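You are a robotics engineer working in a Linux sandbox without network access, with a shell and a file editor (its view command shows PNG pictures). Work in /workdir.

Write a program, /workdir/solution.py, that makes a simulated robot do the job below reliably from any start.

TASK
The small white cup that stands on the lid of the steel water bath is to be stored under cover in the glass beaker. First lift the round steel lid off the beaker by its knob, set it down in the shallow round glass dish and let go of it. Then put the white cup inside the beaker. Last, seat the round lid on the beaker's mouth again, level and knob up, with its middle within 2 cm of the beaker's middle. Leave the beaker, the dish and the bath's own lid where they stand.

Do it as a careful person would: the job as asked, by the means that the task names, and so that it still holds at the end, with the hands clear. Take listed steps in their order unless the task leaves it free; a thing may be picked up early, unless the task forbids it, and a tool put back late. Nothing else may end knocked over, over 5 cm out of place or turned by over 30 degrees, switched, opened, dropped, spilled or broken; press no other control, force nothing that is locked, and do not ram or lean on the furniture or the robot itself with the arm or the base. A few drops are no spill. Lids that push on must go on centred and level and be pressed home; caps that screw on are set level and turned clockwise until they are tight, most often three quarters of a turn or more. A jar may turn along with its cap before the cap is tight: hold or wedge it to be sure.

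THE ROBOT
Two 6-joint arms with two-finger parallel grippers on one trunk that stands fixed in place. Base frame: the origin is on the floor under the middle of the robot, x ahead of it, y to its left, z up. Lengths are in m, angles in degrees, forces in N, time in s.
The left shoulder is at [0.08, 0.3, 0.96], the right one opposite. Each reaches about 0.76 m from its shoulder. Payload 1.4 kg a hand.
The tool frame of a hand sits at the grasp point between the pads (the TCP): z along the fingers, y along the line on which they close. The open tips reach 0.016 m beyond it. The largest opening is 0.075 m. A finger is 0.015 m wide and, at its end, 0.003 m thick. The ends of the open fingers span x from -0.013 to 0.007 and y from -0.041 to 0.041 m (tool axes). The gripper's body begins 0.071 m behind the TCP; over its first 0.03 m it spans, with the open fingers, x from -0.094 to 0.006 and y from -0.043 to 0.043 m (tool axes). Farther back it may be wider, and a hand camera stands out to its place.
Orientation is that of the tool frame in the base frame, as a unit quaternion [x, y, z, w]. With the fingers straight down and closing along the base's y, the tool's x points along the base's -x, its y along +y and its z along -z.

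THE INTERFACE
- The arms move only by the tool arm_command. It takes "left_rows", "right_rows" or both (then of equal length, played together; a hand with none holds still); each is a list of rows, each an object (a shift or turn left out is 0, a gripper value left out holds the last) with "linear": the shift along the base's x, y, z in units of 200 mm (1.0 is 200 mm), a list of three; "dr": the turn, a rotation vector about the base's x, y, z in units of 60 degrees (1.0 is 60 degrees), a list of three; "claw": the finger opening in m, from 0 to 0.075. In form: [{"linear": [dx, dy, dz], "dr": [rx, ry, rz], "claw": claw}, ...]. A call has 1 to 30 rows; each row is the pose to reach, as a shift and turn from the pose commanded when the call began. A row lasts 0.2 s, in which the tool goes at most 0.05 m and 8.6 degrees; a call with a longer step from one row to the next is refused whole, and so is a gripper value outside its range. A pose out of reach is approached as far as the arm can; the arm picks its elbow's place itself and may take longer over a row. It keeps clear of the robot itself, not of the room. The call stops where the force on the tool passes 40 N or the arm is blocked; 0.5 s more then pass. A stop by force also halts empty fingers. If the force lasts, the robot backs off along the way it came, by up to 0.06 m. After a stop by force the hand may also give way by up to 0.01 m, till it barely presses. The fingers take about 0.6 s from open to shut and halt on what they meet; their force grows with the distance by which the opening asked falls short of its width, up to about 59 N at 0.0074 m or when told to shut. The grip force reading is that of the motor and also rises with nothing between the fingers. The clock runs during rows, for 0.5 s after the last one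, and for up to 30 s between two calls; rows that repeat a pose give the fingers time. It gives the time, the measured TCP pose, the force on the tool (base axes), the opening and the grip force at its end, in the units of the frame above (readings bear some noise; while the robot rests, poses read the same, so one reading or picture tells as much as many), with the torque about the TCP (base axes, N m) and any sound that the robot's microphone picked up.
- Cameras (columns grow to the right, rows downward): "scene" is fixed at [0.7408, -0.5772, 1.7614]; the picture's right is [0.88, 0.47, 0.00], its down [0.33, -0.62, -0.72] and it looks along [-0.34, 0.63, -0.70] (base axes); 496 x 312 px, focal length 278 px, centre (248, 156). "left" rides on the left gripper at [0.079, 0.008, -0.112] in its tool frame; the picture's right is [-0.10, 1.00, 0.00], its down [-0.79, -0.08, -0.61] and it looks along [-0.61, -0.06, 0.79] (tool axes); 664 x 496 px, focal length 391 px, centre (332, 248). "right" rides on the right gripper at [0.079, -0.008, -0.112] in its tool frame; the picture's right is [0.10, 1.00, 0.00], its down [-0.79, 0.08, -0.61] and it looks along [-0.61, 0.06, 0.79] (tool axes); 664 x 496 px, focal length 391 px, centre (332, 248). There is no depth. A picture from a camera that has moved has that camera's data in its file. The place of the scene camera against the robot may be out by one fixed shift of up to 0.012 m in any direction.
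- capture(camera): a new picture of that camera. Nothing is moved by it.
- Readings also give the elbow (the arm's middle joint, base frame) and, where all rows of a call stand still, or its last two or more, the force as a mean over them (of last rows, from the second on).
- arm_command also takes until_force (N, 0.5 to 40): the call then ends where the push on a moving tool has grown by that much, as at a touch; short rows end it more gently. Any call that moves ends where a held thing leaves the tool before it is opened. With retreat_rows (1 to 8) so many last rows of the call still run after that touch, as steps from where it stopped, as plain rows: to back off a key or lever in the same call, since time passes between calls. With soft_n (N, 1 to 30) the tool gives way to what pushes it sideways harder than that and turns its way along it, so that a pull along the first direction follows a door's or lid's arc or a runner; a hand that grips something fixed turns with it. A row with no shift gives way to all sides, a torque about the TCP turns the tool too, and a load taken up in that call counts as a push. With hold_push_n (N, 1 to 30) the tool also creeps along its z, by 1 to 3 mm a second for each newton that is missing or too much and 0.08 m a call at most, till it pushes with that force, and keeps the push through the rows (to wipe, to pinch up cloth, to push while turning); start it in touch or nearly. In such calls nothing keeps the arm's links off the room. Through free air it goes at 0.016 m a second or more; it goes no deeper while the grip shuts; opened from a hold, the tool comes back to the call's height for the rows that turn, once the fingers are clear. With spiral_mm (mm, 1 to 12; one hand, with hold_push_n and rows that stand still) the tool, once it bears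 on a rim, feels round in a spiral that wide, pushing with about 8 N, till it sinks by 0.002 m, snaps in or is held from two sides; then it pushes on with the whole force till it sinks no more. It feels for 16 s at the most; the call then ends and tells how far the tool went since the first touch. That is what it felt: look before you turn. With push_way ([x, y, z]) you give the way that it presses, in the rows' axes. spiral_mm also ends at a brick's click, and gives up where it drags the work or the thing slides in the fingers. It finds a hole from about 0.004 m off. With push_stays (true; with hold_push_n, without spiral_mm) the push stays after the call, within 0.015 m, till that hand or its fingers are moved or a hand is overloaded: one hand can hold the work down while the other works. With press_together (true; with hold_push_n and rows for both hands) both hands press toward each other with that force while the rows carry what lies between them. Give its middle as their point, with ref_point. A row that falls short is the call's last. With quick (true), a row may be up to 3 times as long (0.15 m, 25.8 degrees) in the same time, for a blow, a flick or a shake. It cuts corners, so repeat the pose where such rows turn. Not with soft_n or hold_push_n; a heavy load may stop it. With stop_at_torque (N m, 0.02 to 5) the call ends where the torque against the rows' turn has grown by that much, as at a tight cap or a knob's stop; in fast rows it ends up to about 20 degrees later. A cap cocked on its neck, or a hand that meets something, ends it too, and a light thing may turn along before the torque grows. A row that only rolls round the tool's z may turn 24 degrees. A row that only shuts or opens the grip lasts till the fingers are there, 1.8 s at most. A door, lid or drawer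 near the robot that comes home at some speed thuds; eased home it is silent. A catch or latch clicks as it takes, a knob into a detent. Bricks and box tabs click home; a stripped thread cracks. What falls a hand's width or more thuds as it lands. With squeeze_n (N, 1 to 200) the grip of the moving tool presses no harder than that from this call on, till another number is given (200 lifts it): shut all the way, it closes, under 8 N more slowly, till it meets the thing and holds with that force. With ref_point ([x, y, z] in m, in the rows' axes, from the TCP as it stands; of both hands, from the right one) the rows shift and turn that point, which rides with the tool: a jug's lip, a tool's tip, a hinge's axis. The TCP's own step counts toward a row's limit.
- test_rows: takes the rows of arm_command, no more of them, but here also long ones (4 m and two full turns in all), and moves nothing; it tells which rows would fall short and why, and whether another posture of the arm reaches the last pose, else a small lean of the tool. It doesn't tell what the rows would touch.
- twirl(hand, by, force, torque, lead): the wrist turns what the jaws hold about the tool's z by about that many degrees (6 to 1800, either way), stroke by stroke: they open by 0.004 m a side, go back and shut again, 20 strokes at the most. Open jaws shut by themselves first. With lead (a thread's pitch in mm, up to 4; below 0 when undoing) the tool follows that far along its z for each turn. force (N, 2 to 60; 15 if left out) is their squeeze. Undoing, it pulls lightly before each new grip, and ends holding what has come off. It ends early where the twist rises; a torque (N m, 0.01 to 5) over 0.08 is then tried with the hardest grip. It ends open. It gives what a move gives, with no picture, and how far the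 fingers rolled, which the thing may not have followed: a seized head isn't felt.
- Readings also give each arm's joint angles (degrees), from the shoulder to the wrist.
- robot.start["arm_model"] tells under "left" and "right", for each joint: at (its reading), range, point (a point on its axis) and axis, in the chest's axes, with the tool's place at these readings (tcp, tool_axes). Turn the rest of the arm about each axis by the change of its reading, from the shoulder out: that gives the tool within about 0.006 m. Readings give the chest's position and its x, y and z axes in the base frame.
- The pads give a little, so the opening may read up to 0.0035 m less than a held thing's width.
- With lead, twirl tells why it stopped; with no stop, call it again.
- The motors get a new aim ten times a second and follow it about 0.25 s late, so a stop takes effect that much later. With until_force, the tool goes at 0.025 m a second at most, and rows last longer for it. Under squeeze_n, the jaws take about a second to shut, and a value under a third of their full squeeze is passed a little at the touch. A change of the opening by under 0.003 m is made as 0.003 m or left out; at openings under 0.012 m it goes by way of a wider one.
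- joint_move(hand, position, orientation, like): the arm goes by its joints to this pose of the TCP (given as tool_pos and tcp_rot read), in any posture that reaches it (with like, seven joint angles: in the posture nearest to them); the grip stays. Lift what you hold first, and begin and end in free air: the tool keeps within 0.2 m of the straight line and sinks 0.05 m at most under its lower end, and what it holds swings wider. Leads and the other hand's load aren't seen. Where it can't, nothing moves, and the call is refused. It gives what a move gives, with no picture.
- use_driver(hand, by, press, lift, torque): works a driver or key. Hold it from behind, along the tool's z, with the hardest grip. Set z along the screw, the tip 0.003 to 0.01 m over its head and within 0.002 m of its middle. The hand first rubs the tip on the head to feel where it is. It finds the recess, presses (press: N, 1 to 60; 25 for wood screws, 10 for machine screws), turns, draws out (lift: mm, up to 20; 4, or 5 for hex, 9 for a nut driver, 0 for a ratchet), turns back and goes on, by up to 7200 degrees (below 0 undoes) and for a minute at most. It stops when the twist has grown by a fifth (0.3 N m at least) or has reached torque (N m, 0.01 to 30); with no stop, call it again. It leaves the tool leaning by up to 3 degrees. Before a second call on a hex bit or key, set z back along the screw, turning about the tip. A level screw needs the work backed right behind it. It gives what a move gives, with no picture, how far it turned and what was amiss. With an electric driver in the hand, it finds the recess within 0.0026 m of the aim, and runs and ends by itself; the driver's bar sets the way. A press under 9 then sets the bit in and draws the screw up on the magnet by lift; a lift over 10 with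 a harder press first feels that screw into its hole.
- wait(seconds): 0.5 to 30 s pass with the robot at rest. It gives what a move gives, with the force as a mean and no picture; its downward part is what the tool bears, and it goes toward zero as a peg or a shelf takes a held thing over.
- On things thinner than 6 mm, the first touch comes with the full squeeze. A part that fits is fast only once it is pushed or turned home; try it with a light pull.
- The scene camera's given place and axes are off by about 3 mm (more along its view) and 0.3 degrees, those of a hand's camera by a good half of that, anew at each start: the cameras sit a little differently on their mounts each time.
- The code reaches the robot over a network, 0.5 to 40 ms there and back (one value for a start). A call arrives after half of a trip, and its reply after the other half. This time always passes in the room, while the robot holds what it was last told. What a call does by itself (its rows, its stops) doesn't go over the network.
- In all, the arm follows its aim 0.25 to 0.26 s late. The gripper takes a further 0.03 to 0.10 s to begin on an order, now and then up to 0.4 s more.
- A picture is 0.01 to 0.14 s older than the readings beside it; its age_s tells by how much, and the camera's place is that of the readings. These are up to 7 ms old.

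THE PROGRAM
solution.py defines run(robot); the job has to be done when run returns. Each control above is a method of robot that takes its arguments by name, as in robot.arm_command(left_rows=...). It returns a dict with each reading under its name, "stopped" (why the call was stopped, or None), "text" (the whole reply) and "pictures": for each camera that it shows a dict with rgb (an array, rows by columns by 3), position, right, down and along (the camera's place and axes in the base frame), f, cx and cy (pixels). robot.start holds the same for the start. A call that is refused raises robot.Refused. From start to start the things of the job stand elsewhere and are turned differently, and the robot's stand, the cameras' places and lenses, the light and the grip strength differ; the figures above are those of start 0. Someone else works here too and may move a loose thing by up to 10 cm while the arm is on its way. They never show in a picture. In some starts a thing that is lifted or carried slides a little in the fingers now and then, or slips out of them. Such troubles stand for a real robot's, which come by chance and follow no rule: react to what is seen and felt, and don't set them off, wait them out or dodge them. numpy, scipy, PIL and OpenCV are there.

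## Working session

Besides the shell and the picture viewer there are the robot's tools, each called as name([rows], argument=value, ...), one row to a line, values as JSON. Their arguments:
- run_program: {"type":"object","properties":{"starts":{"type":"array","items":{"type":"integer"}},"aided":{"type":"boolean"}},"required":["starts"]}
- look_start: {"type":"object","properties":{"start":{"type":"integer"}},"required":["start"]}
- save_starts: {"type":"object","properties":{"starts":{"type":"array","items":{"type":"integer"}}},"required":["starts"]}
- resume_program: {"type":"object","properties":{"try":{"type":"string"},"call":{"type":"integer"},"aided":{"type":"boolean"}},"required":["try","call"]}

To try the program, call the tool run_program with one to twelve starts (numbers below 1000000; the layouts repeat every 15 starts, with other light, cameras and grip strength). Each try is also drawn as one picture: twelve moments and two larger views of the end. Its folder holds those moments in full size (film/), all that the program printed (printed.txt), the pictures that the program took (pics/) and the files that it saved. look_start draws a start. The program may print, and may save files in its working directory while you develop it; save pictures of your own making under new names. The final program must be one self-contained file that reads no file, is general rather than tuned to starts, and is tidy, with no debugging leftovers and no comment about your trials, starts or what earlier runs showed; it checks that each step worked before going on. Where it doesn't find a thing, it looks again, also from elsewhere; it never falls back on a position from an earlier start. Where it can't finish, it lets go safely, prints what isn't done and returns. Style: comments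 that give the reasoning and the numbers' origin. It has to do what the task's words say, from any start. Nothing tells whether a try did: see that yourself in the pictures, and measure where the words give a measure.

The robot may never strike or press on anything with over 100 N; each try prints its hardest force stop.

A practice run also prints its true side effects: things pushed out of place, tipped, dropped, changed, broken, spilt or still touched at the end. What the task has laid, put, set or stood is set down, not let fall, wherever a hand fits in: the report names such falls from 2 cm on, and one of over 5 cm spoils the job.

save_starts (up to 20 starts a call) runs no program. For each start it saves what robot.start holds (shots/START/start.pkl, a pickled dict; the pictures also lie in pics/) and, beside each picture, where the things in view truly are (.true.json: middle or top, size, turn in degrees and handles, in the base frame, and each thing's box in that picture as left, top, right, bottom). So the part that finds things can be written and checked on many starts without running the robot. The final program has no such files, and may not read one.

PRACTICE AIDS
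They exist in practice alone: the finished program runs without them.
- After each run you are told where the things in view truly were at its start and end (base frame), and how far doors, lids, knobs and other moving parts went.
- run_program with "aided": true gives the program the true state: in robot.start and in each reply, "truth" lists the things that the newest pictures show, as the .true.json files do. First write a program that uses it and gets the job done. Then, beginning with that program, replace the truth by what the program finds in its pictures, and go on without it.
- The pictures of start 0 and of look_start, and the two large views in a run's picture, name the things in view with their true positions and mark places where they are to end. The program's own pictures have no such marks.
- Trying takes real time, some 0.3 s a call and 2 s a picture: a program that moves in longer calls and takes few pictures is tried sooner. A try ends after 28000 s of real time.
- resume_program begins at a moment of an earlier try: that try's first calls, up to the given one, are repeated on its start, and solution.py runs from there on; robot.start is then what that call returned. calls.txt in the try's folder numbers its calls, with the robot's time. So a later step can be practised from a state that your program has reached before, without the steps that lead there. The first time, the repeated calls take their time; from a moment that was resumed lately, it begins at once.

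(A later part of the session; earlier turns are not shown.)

```bash
cd /workdir; cat src/c_arm.py src/c_plan.py
```

```text
TCP = np.zeros(3)
WRIST = np.array([-0.044, 0.0, -0.166])
Load = namedtuple("Load", "thing least_width foot axis stance")


class Arm:
    def __init__(self, robot, side):
        self.robot, self.side = robot, side
        start = robot.start
        model = start["arm_model"][side]
        self.real = [i for i, axis in enumerate(model["axis"]) if np.any(axis)]
        chest = np.array(start["chest position"])
        self.zero = np.radians(model["at"])[self.real]
        self.limits = np.radians(model["range"])[self.real]
        self.pivots = np.array(model["point"])[self.real] + chest
        self.axes = unit(np.array(model["axis"])[self.real])
        self.tool_pos = np.array(model["tcp"]) + chest
        self.tool_rot = Rotation.from_matrix(np.array(model["tool_axes"]).T).as_matrix()
        self.offset, self.anchor, self.slack = np.zeros(6), np.zeros(3), np.zeros(6)
        self.read(start)
        self.home, self.stance, self.load = self.joints, Stance(0, 0), None
        picture = start["pictures"][side]
        self.eye = self.rot.T @ (picture["position"] - self.pos)
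        camera = Rotation.from_matrix(np.array([picture[key] for key in ("right", "down", "along")]).T)
        self.eye_axes = self.rot.T @ camera.as_matrix()

    def forward(self, joints):
        rot, shift, pivots, axes = np.eye(3), np.zeros(3), [], []
        for pivot, axis, angle in zip(self.pivots, self.axes, joints - self.zero):
            pivots.append(rot @ pivot + shift)
            axes.append(rot @ axis)
            rot = rot @ turn(axis * angle)
            shift = pivots[-1] - rot @ pivot
        pos = rot @ self.tool_pos + shift
        return pos, rot @ self.tool_rot, np.hstack([np.cross(axes, pos - pivots), axes]).T

    def inverse(self, pos, rot, joints):
        for _ in range(30):
            at, facing, jacobian = self.forward(joints)
            error = np.r_[pos - at, turn_between(rot, facing)]
            if np.abs(error).max() < 2e-5:
                break
            for _ in range(2):
                step = np.linalg.solve(jacobian.T @ jacobian + 1e-5 * np.eye(6), jacobian.T @ error)
                if joints[2] > np.radians(16) or step[2] >= 0:
                    break
                jacobian[:, 2] = 0
            joints = joints + step / max(1.0, np.abs(step).max() / 0.3)
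            joints[2] = max(joints[2], np.radians(16))
        return joints

    def pose(self, joints):
        pos, rot, _ = self.forward(joints + self.offset)
        return pos - self.anchor, rot

    def solve(self, pos, rot, joints):
        return self.inverse(pos + self.anchor, rot, joints + self.offset) - self.offset

    def reaches(self, pos, rot):
        joints = self.solve(pos, rot, self.joints)
        elbow, spare = np.degrees(joints[2]), np.degrees(((self.limits.T - joints) * [[-1], [1]]).min(0))
        wrist_margin = 6 + np.degrees(max(self.offset[3], 0)) + max(42 - elbow, 0) / 2
        return (np.linalg.norm(self.pose(joints)[0] - pos) < 0.001 and elbow > 27 and spare.min() > 3
                and spare[3] > wrist_margin)

    def within_reach(self, pos, rots):
        wrist = pos + self.anchor + rots @ WRIST - self.pivots[0]
        outward, fingers = unit(wrist * [1, 1, 0]), rots[:, :, 2]
        last_link = unit(outward * np.sum(outward * fingers, 1, keepdims=True) + fingers * UP)
        shoulder = 0.02 * outward + (self.pivots[1] - self.pivots[0]) * UP
        return np.linalg.norm(wrist - 0.074 * last_link - shoulder, axis=1) < 0.512

    def reachable(self, points, stance, hold=TCP):
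        for yaw, pitch in grid(np.linspace(stance.yaw, self.azimuth(points[0]), 4), np.arange(stance.pitch, 91)):
            rot = attitude([yaw, pitch, stance.roll])
            if all(self.reaches(point - rot @ hold, rot) for point in points):
                return Stance(yaw, pitch, stance.roll)
        raise Trouble("out of the %s arm's reach" % self.side)

    def azimuth(self, point):
        x, y, _ = point - self.pivots[0]
        return np.degrees(np.arctan2(y, x))

    def read(self, reply):
        pos = np.array(reply[self.side + "_tool_pos"])
        rot = Rotation.from_quat(reply[self.side + "_tcp_rot"]).as_matrix()
        self.joints = self.inverse(pos, rot, np.radians(reply[self.side + "_joint angles"])[self.real])
        self.pos, self.rot = self.pose(self.joints)
        self.width = reply[self.side + "_width"]

    def send(self, rows, **options):
        try:
            reply = self.robot.arm_command(**{self.side + "_rows": rows}, **options)
        except self.robot.Refused as refusal:
            raise Trouble("the %s arm refuses the move (%s)" % (self.side, refusal))
        self.read(reply)
        stopped = reply["stopped"] or ""
        if stopped:
            self.slack = np.zeros(6)
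        if self.load and (self.width < self.load.least_width or "left the tool" in stopped):
            self.report_loss()
        if stopped:
            raise Trouble("the %s arm %s" % (self.side, stopped))

    def report_loss(self):
        lost, self.load = self.load.thing, None
        lost.place = None
        raise Trouble("the %s has slipped out of the fingers" % lost.name)

    def move(self, pos, rot, step=0.035):
        shift, swing = pos - self.pos, turn_between(rot, self.rot)
        count = int(max(1, np.ceil(np.linalg.norm(shift) / step), np.ceil(np.linalg.norm(swing) / np.radians(6))))
        count = min(count, 29)
        from_pos, from_rot, _ = self.forward(self.joints + self.slack)
        joints, rows = self.joints, []
        for share in np.arange(1, count + 1) / count:
            goal = self.solve(self.pos + shift * share, turn(swing * share) @ self.rot, joints)
            stretch = apart(self.pos + shift * share, self.pivots[0])
            play = np.radians([0.14, 1.15 * stretch, 0.25, 0.28, 0.15, 0.2])
            moving = np.abs(goal - joints) > np.radians(0.06) / count
            self.slack = np.where(moving, np.sign(goal - joints) * play, self.slack)
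            joints = goal
            to_pos, to_rot, _ = self.forward(joints + self.slack)
            rows.append({"linear": ((to_pos - from_pos) / 0.2).tolist(),
                         "dr": (np.degrees(turn_between(to_rot, from_rot)) / 60).tolist()})
        self.send(rows + rows[-1:])
        self.slack = self.slack + 0.5 * (joints - self.joints)

    def at(self, hold):
        return self.pos + self.rot @ hold

    def go(self, point, stance=None, hold=TCP, step=0.035):
        self.stance = self.reachable([point], stance or self.stance, hold)
        rot = attitude(self.stance)
        self.move(point - rot @ hold, rot, step)

    def settle(self, point, stance=None, hold=TCP):
        for again in range(4):
            before = self.at(hold)
            self.go(point, stance, hold, step=0.01)
            miss = np.linalg.norm(point - self.at(hold))
            if miss < 0.0015:
                break
            if again and miss > 0.007 and np.linalg.norm(self.at(hold) - before) < 0.5 * miss:
                raise Trouble("something is in the %s hand's way" % self.side)

    def travel(self, point, stance, hold, height):
        here = self.at(hold)
        if apart(point, here) > 0.04:
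            if here[2] < height - 0.005:
                self.go(at_height(here, height), None, hold)
            near, far = sorted((here, point), key=lambda end: end[0])
            if np.abs(far - near)[:2].min() > 0.015 and max(near[1], far[1]) > -0.2:
                self.go(np.array([near[0], far[1], max(height, here[2])]), stance, hold)
            if point[2] < height - 0.005:
                self.go(at_height(point, height), stance, hold)
        self.go(point, stance, hold)

    def grip(self, width, **options):
        self.send([{"claw": float(width)}], **options)

    def seize(self, thing, squeeze, narrowest, widest, shut=0.0):
        foot, axis, opening = self.rot.T @ (thing.place - self.pos), self.rot.T @ thing.guise.axis, self.width
        self.grip(shut, squeeze_n=squeeze)
        if not narrowest < self.width < widest:
            self.grip(opening)
            raise Trouble("the fingers have missed the %s" % thing.name)
        self.load = Load(thing, (self.width + 2 * shut) / 3, foot, axis, self.stance)

    def release(self, width):
        self.load = None
        self.grip(width)

    def carry(self, point, stance=None, step=0.035):
        self.go(point, stance, self.load.foot, step)

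    def levelled(self, stance):
        x, y, z = self.load.axis
        if attitude(stance)[2] @ self.load.axis > np.cos(np.radians(6)):
            return stance
        return Stance(stance.yaw, *np.degrees([np.arccos(-z), np.arctan2(y, -x)]))

    def look_past_load(self, outline, pivot):
        view, load = self.look(), self.load
        foot, axis, score = view.fit_held(outline, self.at(load.foot), self.rot @ load.axis, pivot)
        if score < 0.12:
            self.report_loss()
        if score > 0.25:
            self.load = load = load._replace(foot=self.rot.T @ (foot - self.pos), axis=self.rot.T @ axis)
        view.hide(outline, self.at(load.foot), self.rot @ load.axis)
        return view

    def shoot(self):
        return self.robot.capture(camera=self.side)["pictures"][self.side], self.joints, self.width

    def view(self, shot):
        picture, joints, width = shot
        return View(picture, *self.pose(joints), self.eye, self.eye_axes, width)

    def look(self):
        return self.view(self.shoot())

    def calibrate(self, shots):
        shift, score = camera_shift([self.view(shot) for shot in shots])
        if score < 0.3:
            raise Trouble("the %s camera does not show its fingers" % self.side)
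        self.eye = self.eye + shift
        edges = [(shot[1], *self.view(shot).straight_edges()) for shot in shots]

        def rater(spread):
            def rate(offsets):
                votes = 0.0
                for joints, normals, lengths in edges:
                    _, rot, jacobian = self.forward(joints)
                    turns = [Rotation.from_rotvec(offsets[:, [i]] * jacobian[3:, 3 + i]) for i in range(3)]
                    rots = (turns[0] * turns[1] * turns[2]).as_matrix() @ rot
                    miss = np.abs(rots @ normals.T).min(1)
                    votes += np.exp(-(miss / spread) ** 2 / 2) @ lengths
                return votes
            return rate

        trials = grid(*[np.radians(np.arange(-9.0, 9.5))] * 3)
        best = trials[np.argmax(np.concatenate([rater(0.014)(some) for some in np.array_split(trials, 60)]))]
        best, _ = climb(rater(0.008), best, np.radians(0.5) * np.eye(3))
        self.offset = np.r_[0, 0, 0, best]
        self.anchor = self.forward(self.home + self.offset)[0] - self.forward(self.home)[0]
        self.pos, self.rot = self.pose(self.joints)



def rod(start, end):
    return np.linspace(start, end, int(np.linalg.norm(np.subtract(end, start)) / 0.007) + 2)


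def ring(middle, radius, thickness):
    points = middle + arc(radius, 0, 0, 360, EDGE, int(radius / 0.001))[:, :3]
    return np.c_[points, np.full(len(points), thickness)]


def box_gap(points, low, high):
    beyond = np.maximum(np.float32(low) - points, points - np.float32(high))
    return np.linalg.norm(np.maximum(beyond, 0), axis=-1) + np.minimum(beyond.max(-1), 0)


SECTIONS = np.array([[-62, -90, 27], [-54, -88, 27], [-44, -66, 22], [-30, -46, 14.8], [-12, -29, 7.5],
                     [16.3, -6.5, 2.7]]) / 1000
FINGER_BACK = 0.0066

BATH_BOX = np.array([[-0.098, -0.36, -0.3], [0.45, 0.071, 0.0]])
BATH_CORNER = rod([-0.094, -0.356, -0.28, 0.006], [-0.094, -0.356, -0.08, 0.006])
PUMP_BOX = np.array([[-0.24, 0.12, -0.3], [0.016, 0.29, -0.175]])
FIXTURES = np.vstack([np.c_[HANDLE_ROD, np.full(len(HANDLE_ROD), HANDLE_RADIUS)],
                      rod([0.014, 0.103, 0.101, 0.014], [0.07, 0.103, 0.101, 0.014])[::2],
                      rod([0.047, 0.103, 0.115, 0.014], [0.047, 0.103, 0.22, 0.014])[::2]])


class Space:
    def __init__(self, arm, boxes, balls):
        self.arm, self.boxes, self.balls = arm, boxes, balls
        self.camera = arm.eye - 0.012 * arm.eye_axes[:, 2]

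    def gap(self, pos, rots, width, balls):
        local = np.float32((balls[:, :3] - pos[:, None]) @ rots)
        x, y, z = np.moveaxis(local, -1, 0)
        edge, thick = (np.interp(z, SECTIONS[:, 0], SECTIONS[:, i]) for i in (1, 2))
        outward = np.abs(y) - width / 2
        gaps = [np.maximum.reduce([x - FINGER_BACK, 0.75 * (edge - x), -outward, 0.93 * (outward - thick),
                                   z - SECTIONS[-1, 0], -0.071 - z]),
                box_gap(local, [-0.094, -0.043, -0.09], [0.006, 0.043, -0.068]),
                box_gap(local, [-0.02, width / 2 - 0.045, -0.071], [0.006, width / 2, -0.056]),
                box_gap(local, [-0.09, -width / 2, -0.071], [-0.068, 0.045 - width / 2, -0.056]),
                np.maximum(np.hypot(x - WRIST[0], y) - 0.029, z + 0.08),
                np.linalg.norm(local - self.camera, axis=-1) - 0.016,
                np.linalg.norm(balls[:, :3] - (pos + rots @ WRIST + 0.065 * UP)[:, None], axis=-1) - 0.038]
        return (np.minimum.reduce(gaps) - balls[:, 3]).min(1)

    def room(self, pos, rots, width):
        corners = [[x, side * (width / 2 + thick), z, -0.003] for z, edge, thick in SECTIONS
                   for x in (edge, FINGER_BACK) for side in (1, -1)]
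        stalk = np.linspace(np.r_[self.camera, 0.016], np.r_[WRIST[0], 0, -0.13, 0], 5)
        hand = np.vstack([corners, stalk, grid([-0.094, 0.006], [-0.043, 0.043], [-0.09], [0])])
        rooms = []
        for first in range(0, len(pos), 200):
            some = pos[first:first + 200], rots[first:first + 200]
            points = np.float32(some[0][:, None] + hand[:, :3] @ some[1].swapaxes(1, 2))
            gaps = [(box_gap(points, *box) - hand[:, 3]).min(1) for box in self.boxes]
            rooms.append(np.min(gaps + [self.gap(*some, width, self.balls)], 0))
        return np.concatenate(rooms)

    def room_along(self, pos, rots, width, shifts):
        return np.min([self.room(pos + share * shifts, rots, width) for share in np.arange(1, 7) / 6], 0)

    def room_from_above(self, points, stances, hold, width):
        rots = attitude(stances)
        pos = points - rots @ hold
        above = 0.1 * UP - 0.03 * heading(stances[:, 0])
        room = np.minimum(self.room(pos, rots, width), self.room_along(pos, rots, width, above))
        return np.where(self.arm.within_reach(pos, rots), room, -1)

    def choose(self, points, stances, costs, hold, width):
        points = np.broadcast_to(points, stances.shape)
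        room = self.room_from_above(points, stances, hold, width)
        for i in np.argsort(costs - np.minimum(room, 0.012))[:100]:
            rot = attitude(stances[i])
            if room[i] > 0.003 and self.arm.reaches(points[i] - rot @ hold, rot):
                return Stance(*stances[i])
        return None


UNDER_BAR, PAST_LEG = (0.075, (75, 90)), (0.0, (0, 10, 20, 30, 45))
PUSHES = [(0.075, (90,), 0, -0.0065, 0), (*UNDER_BAR, 90, 0.002, 0), (*UNDER_BAR, 90, 0.005, 12),
          (*PAST_LEG, 90, 0.003, 0), (*PAST_LEG, 90, 0.009, 25)]

Plan = namedtuple("Plan", "stance width hold start way stroke room")


def awkwardness(cups):
    from_bar = np.hypot(cups[..., 0], np.maximum(cups[..., 1], 0))
    return np.linalg.norm((cups - [0.05, 0.037, 0]) * [0.4, 1, 0], axis=-1) + 3 * np.maximum(0.05 - from_bar, 0)


class BathPlanner(Space):
    """Works in the frame of the handle's left foot."""

    WAYS = np.array([[0.09, 0.0], [0.09, 0.02], [0.09, 0.045], [0.09, 0.08], [0.05, 0.05], [0.05, 0.08]])

    def __init__(self, arm, foot, cup):
        super().__init__(arm, [BATH_BOX], FIXTURES)
        self.foot, self.cup = foot, cup - foot
        self.cup_wall = np.vstack([ring(self.cup + 0.019 * UP, 0.013, 0.002), ring(self.cup + 0.01 * UP, 0.011, 0.002)])

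    def way_in(self, pos, rots, width, fetching):
        back = -unit(rots[:, :, 2] * [1, 1, 0])
        ways = np.array([length * back + rise * UP for length, rise in self.WAYS])
        rooms = []
        for way in ways:
            room = [self.room_along(pos, rots, width, way), self.room_along(pos + way, rots, width, PORCH)]
            room += [self.gap(pos + share * way, rots, width, self.cup_wall) + 0.008 for share in (0.1, 0.2, 0.35)]
            if fetching:
                cups = self.cup_wall[:, :3] + np.linspace(0 * way, way, 12)[:, :, None]
                room.append(cdist(cups.reshape(-1, 3), HANDLE_ROD).reshape(12, len(pos), -1).min((0, 2)) - 0.006)
                room.append(way[:, 2] / 2)
            rooms.append(np.where(self.arm.within_reach(self.foot + pos + way, rots), np.min(room, 0), -1))
        best = np.argmax(rooms, 0), np.arange(len(pos))
        return ways[best], np.array(rooms)[best]

    def place(self, stances, hold, starts, width):
        rots = attitude(stances)
        pos = self.cup + starts - rots @ hold
        return pos, rots, np.where(self.arm.within_reach(self.foot + pos, rots), self.room(pos, rots, width), -1)

    def grip(self):
        options = grid(np.arange(-48, 16, 3), np.arange(50, 87, 2), np.arange(-12, 25, 4), [0.003, 0.007])
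        stances, width = options[:, :3], 0.037
        starts = options[:, 3:] * heading(stances[:, 0]) + 0.011 * UP
        cost = np.abs(options - [0, 50, 0, 0.007]) @ [2e-5, 1e-4, 1e-4, 0.4]
        pos, rots, room = self.place(stances, TIP_HOLD, starts, width)
        top = np.argsort(cost - np.minimum(room, 0.012))[:100]
        ways, way_room = self.way_in(pos[top], rots[top], width, True)
        room = np.minimum(room[top], way_room)
        best = np.argmin(cost[top] - np.minimum(room, 0.012))
        return Plan(Stance(*stances[top[best]]), width, TIP_HOLD, starts[top[best]], ways[best], None, room[best])

    def push(self, width, rolls, face, past, slip):
        options = grid(np.arange(-64, 13, 4), np.arange(68, 89, 2), rolls, [0.009, 0.014])
        stances, heights = options[:, :3], options[:, 3:]
        ahead, aside, along = (heading(stances[:, 0] + face + angle) for angle in (-90, 0, slip))
        hold = TIP_HOLD - [0, width / 2, 0]
        starts = past * ahead - (CUP_RADIUS + 0.003) * aside + heights * UP
        pos, rots, room = self.place(stances, hold, starts, width)
        keep = np.flatnonzero(room >= min(room.max(), 0))
        lengths = np.arange(0.004, 0.036 if slip else 0.08, 0.004)[:, None, None]
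        strokes = lengths * along[keep]
        rooms = np.array([np.minimum(room[keep], self.room(pos[keep] + s, rots[keep], width)) for s in strokes])
        rooms = np.minimum.accumulate(rooms)
        pushed, drawn = lengths * np.cos(np.radians(slip)) - 0.004, 0.42 * lengths * np.sin(np.radians(slip))
        gain = awkwardness(self.cup) - awkwardness(self.cup + pushed * aside[keep] - drawn * ahead[keep])

        def worth(gain, room):
            return np.where(gain > 0.006, gain, -1) + 4 * np.minimum(room, 0.004) + 2 * np.minimum(room, 0.008)

        length, top = np.unravel_index(np.argsort(-worth(gain, rooms), None)[:30], gain.shape)
        ways, way_room = self.way_in(pos[keep[top]], rots[keep[top]], width, False)
        room = np.minimum(rooms[length, top], way_room)
        worths = worth(gain[length, top], room)
        best = np.argmax(worths)
        index = keep[top[best]]
        return worths[best], Plan(Stance(*stances[index]), width, hold, starts[index], ways[best],
                                  strokes[length[best], top[best]], room[best])

    def plan(self):
        grip = self.grip()
        if grip.room > 0.0045:
            return grip
        worth, push = max((self.push(*manner) for manner in PUSHES), key=lambda option: option[0])
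        return push if worth > -0.5 and push.room > grip.room else grip
```

```bash
cd /workdir; cat src/d_job.py
```

```text
Guise = namedtuple("Guise", "outline height least axis blur mark", defaults=[UP, 1.1, None])
COVERED = Guise(COVERED_BEAKER, BEAKER_RIM, 0.24, mark=KNOB)
UNCOVERED = Guise(BEAKER, BEAKER_RIM, 0.3)
EMPTY_DISH = Guise(DISH, DISH_RIM, 0.3, blur=1.8)
LOW_LID = Guise(LID, GLASS_FLOOR, 0.24, mark=KNOB)
OFF_CENTRE_LID = Guise(LID, BEAKER_RIM, 0.31, mark=KNOB)
FALLEN_LID = [LOW_LID, Guise(LID, DISH_RIM, 0.28, mark=KNOB)] + [
    Guise(LID, BENCH + 0.009, 0.3, unit(UP + 0.2 * heading(yaw)), mark=KNOB) for yaw in range(0, 360, 45)]
HIGH_CUP = Guise(CUP_FROM_SIDE, BATH_TOP, 0.27)
LOW_CUP = Guise(CUP_FROM_ABOVE, BENCH, 0.3)
FALLEN_CUP = [Guise(CUP_BASE_FIRST, BENCH + CUP_HEIGHT, 0.24, -UP)] + [
    Guise(outline, BENCH + 0.0118, 0.24, unit(heading(yaw) + 0.14 * UP))
    for outline in (CUP_BASE_FIRST, CUP_MOUTH_FIRST) for yaw in range(0, 360, 15)]

PAD_HOLD = np.array([-0.001, 0.0, 0.0095])
TRAVEL = 1.055


def in_any_light(outline):
    outline = outline.copy()
    outline[np.isin(outline[:, 6], (RISE, FALL)), 6] = EDGE
    return outline


class Thing:
    def __init__(self, name, usual, fallen=()):
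        self.name, self.usual, self.fallen, self.guise, self.place = name, usual, fallen, usual[0], None

    def spot(self, view):
        def tracked(guise, outline):
            place, score = view.track(guise._replace(outline=outline), self.place)
            return score + 0.05 - guise.least, place, guise

        def alike(guises):
            return [guise for guise in guises
                    if guise.axis @ self.guise.axis > 0.8 and abs(guise.height - self.guise.height) < 0.02]

        fits = [tracked(self.guise, self.guise.outline)]
        if fits[0][0] < 0.1:
            fits += [tracked(guise, guise.outline) for guise in alike(self.usual)]
            fits += [tracked(guise, in_any_light(guise.outline)) for guise in alike(self.fallen)]
            place, score = view.search(self.guise, lambda places: apart(places, self.place) < 0.13)
            fits.append((score - self.guise.least, place, self.guise))
        margin, place, guise = max(fits, key=lambda found: found[0])
        if margin < 0:
            self.place = None
            raise Trouble("the %s is not where it was" % self.name)
        moved, self.place, self.guise = np.linalg.norm(place - self.place), place, guise
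        if moved > 0.025:
            raise Trouble("the %s has been moved" % self.name)
        return moved

    def seek(self, views, allowed):
        best = 0.0
        for guises, same_views in zip((self.usual, self.fallen), tee(views)):
            for view in same_views:
                for guise in guises:
                    place, score = view.search(guise, allowed)
                    if score - guise.least > best:
                        best, self.guise, self.place = score - guise.least, guise, place
                if best > 0.1:
                    return


class Job:
    def __init__(self, robot):
        self.left, self.right = Arm(robot, "left"), Arm(robot, "right")
        self.beaker, self.dish = Thing("beaker", [UNCOVERED]), Thing("dish", [EMPTY_DISH])
        self.lid, self.cup = Thing("lid", [COVERED, OFF_CENTRE_LID], FALLEN_LID), Thing("cup", [LOW_CUP], FALLEN_CUP)
        self.cup.guise = HIGH_CUP
        self.edge = self.handle = None
        self.way_out = []

    def bench_shots(self, arm):
        self.make_way_for(arm)
        for yaw, height, pitch in ((20, 1.18, 40), (-20, 1.18, 40), (-20, 1.11, 25), (20, 1.11, 25),
                                   (40, 1.07, 5), (0, 1.07, 5), (-40, 1.07, 5)):
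            point = at_height(arm.pivots[0], height) + (0.3 if pitch > 5 else 0.26) * heading(yaw)
            arm.travel(point, Stance(yaw, pitch), TCP, TRAVEL)
            yield arm.shoot()

    def bath_shots(self):
        for x, y, z, yaw in ((0.33, 0.26, 1.3, -15), (0.4, 0.33, 1.28, 5), (0.42, 0.2, 1.3, 0), (0.42, 0.42, 1.3, -10)):
            self.left.go(np.array([x, y, z]), Stance(yaw, 60))
            yield self.left.shoot()

    def survey_bench(self):
        for arm in (self.right, self.left):
            arm.go(np.array([0.285, arm.pivots[0, 1], 1.03]), Stance(0, 0))
        arm = self.right
        shots = [arm.shoot(), *islice(self.bench_shots(arm), 4)]
        arm.calibrate(shots)
        views = [arm.view(shot) for shot in shots]
        self.edge = views[0].bench_edge()
        self.dish.seek(views[::-1], self.on_bench)
        self.lid.seek(views[1:], self.on_bench)
        self.beaker.place = at_height(self.locate(self.lid), BEAKER_RIM)

    def survey_bath(self):
        arm, more = self.left, self.bath_shots()
        shots = [arm.shoot()]
        self.park(arm)
        shots += [arm.shoot(), *islice(more, 2)]
        arm.calibrate(shots)
        best = 0.1
        for count, shot in enumerate(chain(shots[2:], more), 1):
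            foot, score = arm.view(shot).fit_handle(np.array([0.57, 0.3, BATH_TOP]), [0.1, 0.2, 0.012])
            if score > best:
                self.handle, best = foot, score
            if count > 1 and self.handle is not None:
                return
        raise Trouble("the handle of the bath's lid is not found")

    def on_bench(self, places):
        free = (places[:, 0] > self.edge) & (places[:, 0] < 0.75) & (np.abs(places[:, 1]) < 0.65)
        for box in (BATH_BOX, PUMP_BOX) if self.handle is not None else ():
            free &= box_gap(places, *(box + self.handle)) > -0.005
        return free

    def locate(self, thing):
        if thing.place is None:
            arms = (self.right, self.left) if thing is self.cup else (self.right,)
            thing.seek((arm.view(shot) for arm in arms for shot in self.bench_shots(arm)), self.on_bench)
        if thing.place is None:
            raise Trouble("the %s is not found" % thing.name)
        return thing.place

    def park(self, arm):
        point = np.array([0.27, arm.pivots[0, 1], 1.15])
        if np.linalg.norm(arm.pos - point) > 0.02:
            arm.travel(point, Stance(0, 45), TCP, TRAVEL)

    def make_way_for(self, arm):
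        other = self.left if arm is self.right else self.right
        if other.pos[1] / other.pivots[0, 1] < 0.65:
            self.park(other)

    def withdraw(self):
        while self.way_out:
            self.left.go(*self.way_out[0], step=0.015)
            self.way_out.pop(0)
        for arm in (self.right, self.left):
            if arm.pos[2] < TRAVEL - 0.015:
                arm.go(at_height(arm.pos, TRAVEL) - 0.02 * heading(arm.stance.yaw) * (arm.pos[2] < 0.95), step=0.02)

    def bench_space(self, arm, aim):
        balls = [BATH_CORNER + [*self.handle, 0]]
        if aim is not self.beaker and self.beaker.place is not None:
            balls += [ring(self.beaker.place - depth * UP, 0.032, 0.004) for depth in (0.004, 0.03, 0.06)]
        if aim is self.cup and self.lid.place is not None:
            balls += [ring(self.lid.place + 0.008 * UP, 0.04, 0.004), [[*self.lid.place + 0.016 * UP, 0.011]]]
        bench = [[self.edge, -1, 0], [2, 1, BENCH - 0.002]]
        return Space(arm, [BATH_BOX + self.handle, PUMP_BOX + self.handle, bench], np.vstack(balls))

    def turn_clear(self, aim, point, stance, hold, width):
        changes = grid(np.arange(-60, 61, 5), [0, 3, 6], [0])
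        costs = np.abs(changes) @ [1e-4, 1e-3, 0]
        return self.bench_space(self.right, aim).choose(point, changes + stance, costs, hold, width)

    def approach(self, arm, thing, stance, hold, offset, hover, tolerance):
        self.make_way_for(arm)
        arm.travel(thing.place + offset + 0.045 * UP - 0.03 * heading(stance.yaw), stance, hold, TRAVEL)
        thing.spot(arm.look())
        for _ in range(3):
            arm.settle(thing.place + offset + hover * UP, stance, hold)
            if thing.spot(arm.look()) < tolerance:
                break

    def take_lid(self, target):
        arm, lid = self.right, self.lid
        places = [at_height(self.locate(thing), BEAKER_RIM + 0.025 + KNOB_HEIGHT) for thing in (target, lid)]
        knob, on_beaker = KNOB_HEIGHT * lid.guise.axis, lid.place[2] > BEAKER_RIM - 0.03
        stance = arm.reachable(places, Stance(arm.azimuth(lid.place) / 2, 32), PAD_HOLD)
        stance = self.turn_clear(self.beaker if on_beaker else lid, lid.place + knob, stance, PAD_HOLD, 0.05)
        if not stance:
            raise Trouble("the hand does not fit in to the lid")
        arm.release(0.05)
        self.approach(arm, lid, stance, PAD_HOLD, knob, 0.0, 0.003)
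        if lid.guise is COVERED:
            self.beaker.place = lid.place
        arm.seize(lid, 25, 0.016, 0.023)
        arm.carry(lid.place + 0.025 * UP, step=0.01)

    def move_lid(self, target, sink, guise):
        arm, lid = self.right, self.lid
        if not arm.load:
            self.take_lid(target)
        stance = arm.load.stance._replace(yaw=arm.azimuth(self.locate(target)) / 2)
        arm.travel(target.place + 0.025 * UP, stance, arm.load.foot, BEAKER_RIM + 0.025)
        target.spot(arm.look_past_load(LID, KNOB_HEIGHT))
        stance = arm.levelled(stance)
        arm.settle(target.place + 0.008 * UP, stance, arm.load.foot)
        arm.carry(target.place - sink * UP, stance, step=0.004)
        lid.guise, lid.place = guise, target.place - sink * UP
        arm.release(0.04)
        arm.go(arm.pos + 0.04 * UP - 0.03 * heading(stance.yaw), step=0.015)
        view = arm.look()
        lid.spot(view)
        middle, axis, _ = view.fit_held(LID, lid.place, lid.guise.axis, 0.0)
        if apart(middle, target.place) > 0.01 or axis[2] < np.cos(np.radians(8)):
            raise Trouble("the lid does not sit level in the middle of the %s" % target.name)
        self.withdraw()

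    def look_over_bath(self, point, stance, hold, doubt):
        arm = self.left
        stance = arm.reachable([point], stance, hold)
        arm.go(point + max(0, (attitude(stance) @ (hold - arm.eye))[2]) * UP, stance, hold)
        view = arm.look()
        foot, score = view.fit_handle(self.handle, doubt)
        if score < 0.08:
            raise Trouble("the handle of the bath's lid is not made out")
        self.handle, moved = foot, foot - self.handle
        return view, moved

    def find_cup_on_bath(self):
        def on_lid(places):
            return (np.abs(places - self.handle - [0.01, -0.06, 0])[:, :2] < [0.105, 0.13]).all(1)

        if self.left.pos[2] < BATH_TOP:
            self.left.travel(np.array([0.33, 0.26, 1.26]), Stance(0, 60), TCP, TRAVEL)
        for offset, yaw in (([-0.085, -0.02, 0.055], 0), ([-0.09, 0.03, 0.055], -20), ([-0.12, -0.06, 0.055], 15)):
            view, _ = self.look_over_bath(self.handle + offset, Stance(yaw, 57), TIP_HOLD, [0.024, 0.016, 0.012])
            place, score = view.search(HIGH_CUP._replace(height=self.handle[2]), on_lid)
            if score > HIGH_CUP.least:
                self.cup.place = at_height(place, self.handle[2])
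                return True
        return False

    def vantage(self, plan):
        _, pitch, roll = plan.stance
        for yaw in np.linspace(plan.stance.yaw, 0, 7):
            point = at_height(self.cup.place + plan.start - 0.085 * heading(yaw), self.handle[2] + 0.045)
            point[0] = min(point[0], self.handle[0] - 0.04)
            rot = attitude([yaw, min(pitch, 68 + roll / 10), roll])
            if self.left.reaches(point + 0.015 * UP - rot @ plan.hold, rot):
                break
        return point, Stance(yaw, min(pitch, 60 + roll / 5), roll)

    def aim_at_cup(self):
        arm, cup = self.left, self.cup
        plan = BathPlanner(arm, self.handle, cup.place).plan()
        for _ in range(3):
            yaw, _, roll = plan.stance
            view, moved = self.look_over_bath(*self.vantage(plan), plan.hold, [0.008] * 3)
            cup.place = cup.place + moved
            cup.spot(view)
            cup.place[2] = self.handle[2]
            plan = BathPlanner(arm, self.handle, cup.place).plan()
            if abs(plan.stance.yaw - yaw) < 20 and abs(plan.stance.roll - roll) < 40:
                break
        return plan

    def reach_for_cup(self):
        arm, cup = self.left, self.cup
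        stance, width, hold, start, way, stroke, room = self.aim_at_cup()
        if room < -0.004:
            raise Trouble("the hand does not fit in to the cup")
        point = cup.place + start
        arm.release(width)
        self.way_out = [(point + way + PORCH, stance, hold)]
        for share in (1, 0.5, 0.2, 0):
            arm.settle(point + share * way, stance, hold)
            self.way_out.insert(0, (point + share * way + 0.003 * UP * (stroke is None), stance, hold))
        if stroke is None:
            arm.seize(cup, 8, 0.024, 0.032)
        else:
            arm.settle(point + stroke, stance, hold)
        self.withdraw()

    def free_spot(self):
        spots = grid([self.edge + 0.05], np.arange(-0.02, 0.101, 0.01), [BENCH])
        room = [apart(spots, thing.place) for thing in (self.beaker, self.dish) if thing.place is not None]
        return spots[np.argmax(np.min(room + [np.full(len(spots), 0.15)], 0))]

    def resting_stances(self, arm):
        spot = self.free_spot()
        stances = grid([np.clip(arm.azimuth(spot), -20, 20)], np.arange(10, 87, 2), [0])
        return stances[self.bench_space(arm, self.cup).room_from_above(spot + 0.013 * UP, stances, TIP_HOLD, 0.05) > 0.008]

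    def set_down(self, arm):
        thing, _, hold, axis, _ = arm.load
        spot, stances = self.free_spot(), self.resting_stances(arm)
        if len(stances) == 0:
            raise Trouble("there is no free place for the %s" % thing.name)
        upright = attitude(stances)[:, 2] @ axis
        stance, upright = Stance(*stances[np.argmax(upright)]), upright.max()
        lean = np.sqrt(max(1 - upright ** 2, 0))
        foot = spot + max(0.012 * lean, CUP_RADIUS * lean - CUP_HEIGHT * upright) * UP
        self.make_way_for(arm)
        if arm.pos[2] > BATH_TOP:
            arm.carry(np.minimum(arm.at(hold), [self.edge + 0.08, np.inf, np.inf]))
            arm.carry(foot + 0.12 * UP, stance)
        arm.travel(foot + 0.015 * UP, stance, hold, BENCH + 0.12)
        arm.carry(foot - 0.002 * UP, stance, step=0.004)
        thing.guise, thing.place = LOW_CUP if thing is self.cup else LOW_LID, spot if upright > 0.7 else None
        arm.release(0.05)
        arm.go(arm.pos + 0.1 * UP - 0.03 * heading(stance.yaw), step=0.02)

    def shift_cup(self):
        cup = self.cup
        offset = 0.019 * cup.guise.axis
        offset[2] = max(offset[2], BENCH + 0.013 - cup.place[2])
        for arm in (self.right, self.left) if cup.place[1] < 0 else (self.left, self.right):
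            stances = grid(np.arange(-60, 61, 10), np.arange(0, 57, 8), np.arange(-105, 106, 15))
            costs = np.abs(stances - [0, 24, 0]) @ [2e-5, 2e-5, 2e-5]
            stances = stances + [arm.azimuth(cup.place), 0, 0]
            rots = attitude(stances)
            upright = (attitude(self.resting_stances(arm))[:, 2] @ (cup.guise.axis @ rots).T).max(0, initial=-1)
            costs += 0.02 * (1 - upright) + 0.02 * np.abs(rots[:, :, 1] @ cup.guise.axis)
            fit = (np.abs(rots[:, :, 1] @ cup.guise.axis) < 0.25) & (np.abs(rots[:, 2, 1]) < 0.25)
            stance = self.bench_space(arm, cup).choose(cup.place + offset, stances[fit], costs[fit], PAD_HOLD, 0.044)
            if stance:
                break
        else:
            raise Trouble("no hand fits in to the cup")
        arm.release(0.044)
        self.approach(arm, cup, stance, PAD_HOLD, offset, 0.022, 0.003)
        arm.go(cup.place + offset + 0.005 * UP, stance, PAD_HOLD, step=0.005)
        arm.settle(cup.place + offset, stance, PAD_HOLD)
        arm.seize(cup, 8, 0.022, 0.032)
        arm.carry(cup.place + 0.1 * UP - 0.03 * heading(stance.yaw), step=0.015)

    def pinch_stance(self):
        arm, cup, beaker = self.right, self.cup, self.locate(self.beaker)
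        if cup.guise is not LOW_CUP:
            return None
        pitch = arm.reachable([beaker - 0.025 * UP], Stance(arm.azimuth(beaker) / 2, 19), TIP_HOLD).pitch
        return self.turn_clear(cup, cup.place + 0.014 * UP, Stance(10, pitch), TIP_HOLD, 0.04)

    def pinch_cup(self, stance):
        arm, cup = self.right, self.cup
        offset = turn([0, 0, np.radians(stance.yaw)]) @ [-0.004, 0.0115, CUP_HEIGHT - 0.0065]
        arm.release(0.019)
        self.approach(arm, cup, stance, TIP_HOLD, offset, 0.016, 0.002)
        arm.go(cup.place + offset + 0.003 * UP, stance, TIP_HOLD, step=0.004)
        arm.settle(cup.place + offset, stance, TIP_HOLD)
        arm.seize(cup, 8, 0.0036, 0.012, shut=0.003)
        arm.carry(cup.place + 0.02 * UP, stance, step=0.008)

    def lowest_release(self, stance, opening):
        rot, rim, load = attitude(stance), self.beaker.place, self.right.load
        collar = ring(rot @ load.axis * CUP_HEIGHT, CUP_RADIUS, 0)[:, :3]
        outline = np.vstack([FINGER_ROOT[:1], FINGER, FINGER_ROOT[1:]]) + [0, opening / 2, 0]
        outline = np.linspace(outline[:-1], outline[1:], 30).reshape(-1, 3)
        fingers = (np.vstack([outline, outline * [1, -1, 1]]) - load.foot) @ rot.T
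        for depth in np.arange(0.065, 0.045, -0.001):
            inside = np.vstack([collar, fingers[fingers[:, 2] < depth]])[:, :2]
            middle, radius = cv2.minEnclosingCircle(np.float32(1000 * inside))
            if radius / 1000 < BEAKER_BORE - 0.004:
                break
        return rim - [middle[0] / 1000, middle[1] / 1000, depth]

    def open_in_beaker(self, widths):
        arm = self.right
        for width in widths:
            arm.release(width)
            if arm.width < width - 0.002:
                arm.grip(max(arm.width - 0.008, 0))
                break

    def lower_cup(self):
        arm, beaker = self.right, self.beaker
        stance = arm.load.stance._replace(yaw=arm.azimuth(self.locate(beaker)) / 2)
        arm.travel(at_height(beaker.place, BEAKER_RIM + 0.028), stance, arm.load.foot, BEAKER_RIM + 0.028)
        beaker.spot(arm.look_past_load(CUP_FROM_ABOVE, CUP_HEIGHT))
        opening, (cup, _, hold, axis, _) = max(arm.width + 0.005, 0.012), arm.load
        foot, rim = self.lowest_release(stance, opening), beaker.place[2]
        for steps in (1, 3, 5):
            arm.settle(at_height(foot, rim - 0.015), stance, hold)
            for above in (0.016, 0.005):
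                arm.go(foot + above * UP, stance, hold, step=0.005)
            arm.settle(foot, stance, hold)
            cup.place = beaker.place - (BEAKER_RIM - GLASS_FLOOR) * UP
            self.open_in_beaker(opening + 0.004 * np.arange(steps))
            arm.go(foot + 0.03 * UP, stance, hold, step=0.006)
            arm.go(at_height(foot, rim + 0.005), stance, hold)
            view = arm.look()
            beaker.spot(view)
            if view.fit_held(CUP_FROM_ABOVE, arm.at(hold), arm.rot @ axis, CUP_HEIGHT)[2] < 0.3:
                return self.withdraw()
        cup.place = None
        raise Trouble("the cup clings to a finger")

    def stow_cup(self):
        left, right, cup = self.left, self.right, self.cup
        for _ in range(20):
            if right.load and right.width < 0.015:
                self.lower_cup()
            elif right.load or left.load:
                self.set_down(right if right.load else left)
            elif cup.guise is HIGH_CUP and self.find_cup_on_bath():
                self.reach_for_cup()
            elif apart(self.find_cup_on_bench(), self.locate(self.beaker)) < BEAKER_BORE:
                return
            elif stance := self.pinch_stance():
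                self.pinch_cup(stance)
            else:
                self.shift_cup()
        raise Trouble("the cup is still not in the beaker")

    def find_cup_on_bench(self):
        if self.cup.guise is HIGH_CUP:
            self.cup.place = None
            self.park(self.left)
        return self.locate(self.cup)

    def uncover(self):
        self.move_lid(self.dish, DISH_RIM - GLASS_FLOOR, LOW_LID)

    def cover(self):
        self.move_lid(self.beaker, 0.0, COVERED)

    def let_go(self):
        for arm in (self.left, self.right):
            if arm.load:
                self.set_down(arm)

    def stand_clear(self):
        for arm in (self.left, self.right):
            self.park(arm)

    def attempt(self, step, tries):
        for earlier in range(tries):
            try:
                if earlier:
                    self.withdraw()
                step()
                return True
            except Trouble as trouble:
                print("Trouble: %s." % trouble)
        return False


def run(robot):
    job = Job(robot)
    steps = [(job.survey_bench, 2, "find the beaker"), (job.survey_bath, 2, "find the bath's lid"),
             (job.uncover, 5, "set the lid down in the dish"), (job.stow_cup, 10, "put the cup in the beaker"),
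             (job.cover, 5, "seat the lid on the beaker")]
    while steps and job.attempt(*steps[0][:2]):
        steps.pop(0)
    for step in (job.withdraw, job.let_go, job.stand_clear):
        job.attempt(step, 3)
    print("Not done: %s." % "; ".join(what for _, _, what in steps) if steps else "Done: the cup is under cover.")
```

```bash
cd /workdir; ls; ls runs 2>/dev/null | tail -20; cat dev/wrap.py; cat dev/lv.py | head -80
```

```text
build.sh
dev
pics
runs
shots
solution.py
src
start0
030_start63
031_start63
032_start27
032_start60
032_start63
032_start64
032_start65
032_start66
033_start3
033_start59
033_start63
033_start67
034_start63
034_start68
034_start69
034_start70
034_start73
034_start75
034_start78
034_start80

# ---- development wrapper ----
import pickle as _pk, traceback as _tb, sys as _sys, time as _time
_LOG=[]; _TRUTH={}; _CLOCK=[0]
def _note(*a): _LOG.append(('note',_CLOCK[0],' '.join(str(np.round(x,4).tolist()) if isinstance(x,(np.ndarray,float,np.floating)) else str(x) for x in a)))
class _Proxy:
    def __init__(s,r):
        s._r=r; s.start=r.start; s.Refused=r.Refused; s._n=0; s._t(r.start); _LOG.append(('start',r.start))
    def _t(s,rep):
        for t in rep.get('truth') or []: _TRUTH[t['name']]=t
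    def __getattr__(s,k):
        f=getattr(s._r,k)
        def g(**kw):
            rep=f(**kw); s._n+=1; s._t(rep); _CLOCK[0]=rep.get('clock',_CLOCK[0])
            _LOG.append(('call',s._n,k,kw,{a:b for a,b in rep.items() if a!='pictures'})); return rep
        return g
def _caller(n=2):
    f=_sys._getframe(n); o=[]
    while f and len(o)<3:
        if not f.f_code.co_name.startswith(('_','<')): o.append(f.f_code.co_name)
        f=f.f_back
    return '<'.join(o)
def _patch():
    v0=View.__init__
    def _init(s,*a):
        v0(s,*a); s.n=len(_LOG); _LOG.append(('view',s.n,a,dict(_TRUTH),_caller(),_CLOCK[0]))
    View.__init__=_init
    def _name(o): return [k for k,v in globals().items() if isinstance(v,np.ndarray) and v.shape==getattr(o,'outline',o).shape and np.array_equal(v[:,:3],getattr(o,'outline',o)[:,:3])][0]
    for nm in ('search','track','fit_held'):
        def mk(nm,f):
            def _g(s,o,*a,**k):
                r=f(s,o,*a,**k); _LOG.append((nm,s.n,_name(o),[x for x in a if not callable(x)],r,_caller(),getattr(o,'axis',UP))); return r
            return _g
        setattr(View,nm,mk(nm,getattr(View,nm)))
    h0=View.fit_handle
    def _fh(s,near,span):
        r=h0(s,near,span); _LOG.append(('fit_handle',s.n,'HANDLE',[near],r,_caller())); return r
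    View.fit_handle=_fh
    m0=Arm.move
    def _move(s,pos,rot=None,*a,**k):
        R=s.rot if rot is None else rot
        try: m0(s,pos,rot,*a,**k)
        finally: _LOG.append(('move',s.side,np.array(pos),R,s.pos,s.rot,s.joints,s.width,_caller(),dict(_TRUTH)))
    Arm.move=_move
    b0=View.bench_edge
    def _be(s):
        r=b0(s); _note('edge',r); return r
    View.bench_edge=_be
    c0=Arm.calibrate
    def _cal(s,shots):
        e=s.eye; c0(s,shots); _note('calib',s.side,np.degrees(s.offset[3:]).round(2),(s.eye-e)*1e3)
    Arm.calibrate=_cal
    a0=Job.aim_at_cup
    def _aim(s):
        r=a0(s); _note('plan',mm(s.cup.place-s.handle+[-.024,-.035,0]),[int(x) for x in r.stance],r.width,'start',mm(r.start),'way',mm(r.way),'stroke',r.stroke if r.stroke is None else mm(r.stroke),'room',mm(r.room)); return r
    Job.aim_at_cup=_aim
    ch0=Space.choose
    def _ch(s,*a):
        r=ch0(s,*a); _note('choose',s.arm.side,r and [int(x) for x in r],_caller().split('<')[1]); return r
    Space.choose=_ch
    def mm(v): return str(np.round(np.array(v)*1e3).astype(int).tolist()).replace(' ','')
    t0=Trouble.__init__
    def _ti(s,*a): Exception.__init__(s,*a); _note('TROUBLE',*a,_caller())
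    Trouble.__init__=_ti
_run=run
def run(robot):
    _patch()
    try: _run(_Proxy(robot))
    finally: _pk.dump(_LOG,open('log.pkl','wb'))
"""lv.py run [from_clock [to_clock]] [-m] [-p]: text log; -p draws detections into dev/a.png, -f full views"""
import pickle,sys,numpy as np
np.set_printoptions(precision=1,suppress=True,linewidth=220,floatmode='fixed')
exec(open('/workdir/dev/core.py').read())
def label(im,t,row=0): cv2.putText(im,t,(3,14+15*row),0,0.45,(0,0,0),3); cv2.putText(im,t,(3,14+15*row),0,0.45,(0,255,255),1); return im
def sheet(ims,cols,f='/workdir/dev/a.png'):
    ims=list(ims)
    while len(ims)%cols: ims.append(ims[0]*0)
    cv2.imwrite(f,np.vstack([np.hstack(ims[i:i+cols]) for i in range(0,len(ims),cols)]))
def overlay(args,outl,place,axis=UP,S=260):
    v=View(*args); F=v.facing(place[None],axis)[0]; uv=v.project(place+outl[:,:3]@F); c=(uv.max(0)+uv.min(0))/2; half=(uv.max(0)-uv.min(0)).max()*0.75
    k=S/2/half; M=np.array([[-k,0,S/2+c[0]*k],[0,-k,S/2+c[1]*k]])
    o=cv2.warpAffine(np.ascontiguousarray(args[0]['rgb'][...,::-1]),M,(S,S),flags=cv2.INTER_CUBIC)
    for p in uv@M[:,:2].T+M[:,2]: cv2.circle(o,(int(p[0]*16),int(p[1]*16)),16,(0,0,255),-1,cv2.LINE_AA,4)
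    return o
NAME={'COVERED_BEAKER':('plug',0),'LID':('plug',0),'BEAKER':('lab beaker',1),'DISH':('petri dish',1),'CUP':('small white cup',0),'CUP_FROM_SIDE':('small white cup',0),'CUP_FROM_ABOVE':('small white cup',0),'CUP_BASE_FIRST':('small white cup',0),'CUP_MOUTH_FIRST':('small white cup',0)}
def true(tr,o):
    n,i=NAME.get(o,(None,0))
    if n not in tr: return None
    return np.r_[tr[n]['centre'][:2],tr[n]['foot_top_z'][i]]
def mm(v): return str(np.round(np.array(v)*1e3,1).tolist()).replace(' ','')
def load(run): return pickle.load(open(f'/workdir/runs/{run}/log.pkl','rb'))
if __name__=='__main__':
    A=[a for a in sys.argv[1:] if a[0]!='-']; O=[a for a in sys.argv[1:] if a[0]=='-']
    L=load(A[0]); t0=float(A[1]) if len(A)>1 else 0; t1=float(A[2]) if len(A)>2 else 1e9
    clock=0; ims=[]; full=[]; n=0
    for e in L:
        if e[0]=='call': clock=e[4].get('clock',clock); n=e[1]
        if not t0<=clock<=t1: continue
        if e[0]=='note': print(f'{clock:.0f}s #{n}',e[2])
        elif e[0]=='call' and e[2]!='capture':
            rows=e[3].get('left_rows') or e[3].get('right_rows'); h='left' if 'left_rows' in e[3] else 'right'
            if rows and 'claw' in rows[0] and '-q' not in O: print(f'{clock:.0f}s #{n} {h} claw',rows[0]['claw'],'->',e[4][h+'_width'],e[4][h+'_gripper_force'])
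            if e[4].get('stopped'): print(f'{clock:.0f}s #{n} STOP',e[4]['stopped'])
            snd=[l for l in e[4].get('text','').split('\n') if 'sound' in l.lower() or 'heard' in l.lower()]
            if snd: print(f'{clock:.0f}s #{n}',snd)
        elif e[0]=='move' and '-m' in O: print(f'{clock:.0f}s #{n} {e[1][0]} to',mm(e[2]),'err',mm(e[4]-e[2]),'p%.0f'%np.degrees(np.arccos(-e[3][2,2])),'w%.1f'%(e[7]*1e3),e[8].split('<')[-1])
        elif e[0]=='view' and '-f' in O:
            full.append(label(cv2.resize(np.ascontiguousarray(e[2][0]['rgb'][::-1,::-1,::-1]),None,fx=.6,fy=.6,interpolation=cv2.INTER_AREA),f'{clock:.0f}s #{n} '+e[4].split('<')[-1]))
        elif e[0]=='fit_handle':
            v=L[e[1]]; r=e[4]; t=true(v[3],'CUP'); c0=globals().get('c0',t)
            if '-q' not in O: print(f'{clock:.0f}s #{n} handle {r[1]:.2f} chg',mm(r[0]-e[3][0]),*(['err',mm(r[0]-c0-[-.024,-.035,0]),'true cup',mm(t-c0),v[3]['small white cup']['tilt']] if t is not None else []))
        elif e[0] in('search','track','fit_held'):
            v=L[e[1]]; r=e[4]; t=true(v[3],e[2])
            if e[2].endswith('_FIRST'):
                if r[1]<max(x[4][1] for x in L if x[0]==e[0] and x[1]==e[1] and x[2].endswith('_FIRST')): continue
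                if t is not None: t=np.array(v[3]['small white cup']['centre'])-.0105*e[6]
                print('   axis',np.round(e[6],2).tolist(),'tilt',v[3].get('small white cup',{}).get('tilt'),end=' ')
            if r[0] is None: print(f'{clock:.0f}s',e[0],e[2],'none'); continue
            x=''
            if e[0]=='fit_held': x=' tilt '+str(np.degrees(r[1][:2]).round(1))+' slid '+mm(r[0]-e[3][0])
            if e[0]=='track': x=' chg '+mm(r[0]-e[3][0])
            if '-q' not in O: print(f'{clock:.0f}s #{n} {e[0]} {e[2][:7]} {r[-1]:.2f}',('err '+mm(r[0]-t) if t is not None else 'at '+mm(r[0]))+x)
            if '-p' in O: ims.append(label(overlay(v[2],globals()[e[2]],r[0],r[1] if e[0]=='fit_held' else e[6] if len(e)>6 else UP),f'{clock:.0f}s {e[0]} {r[-1]:.2f}'))
    if ims: sheet(ims,6)
    if full: sheet(full,4,'/workdir/dev/b.png')
```

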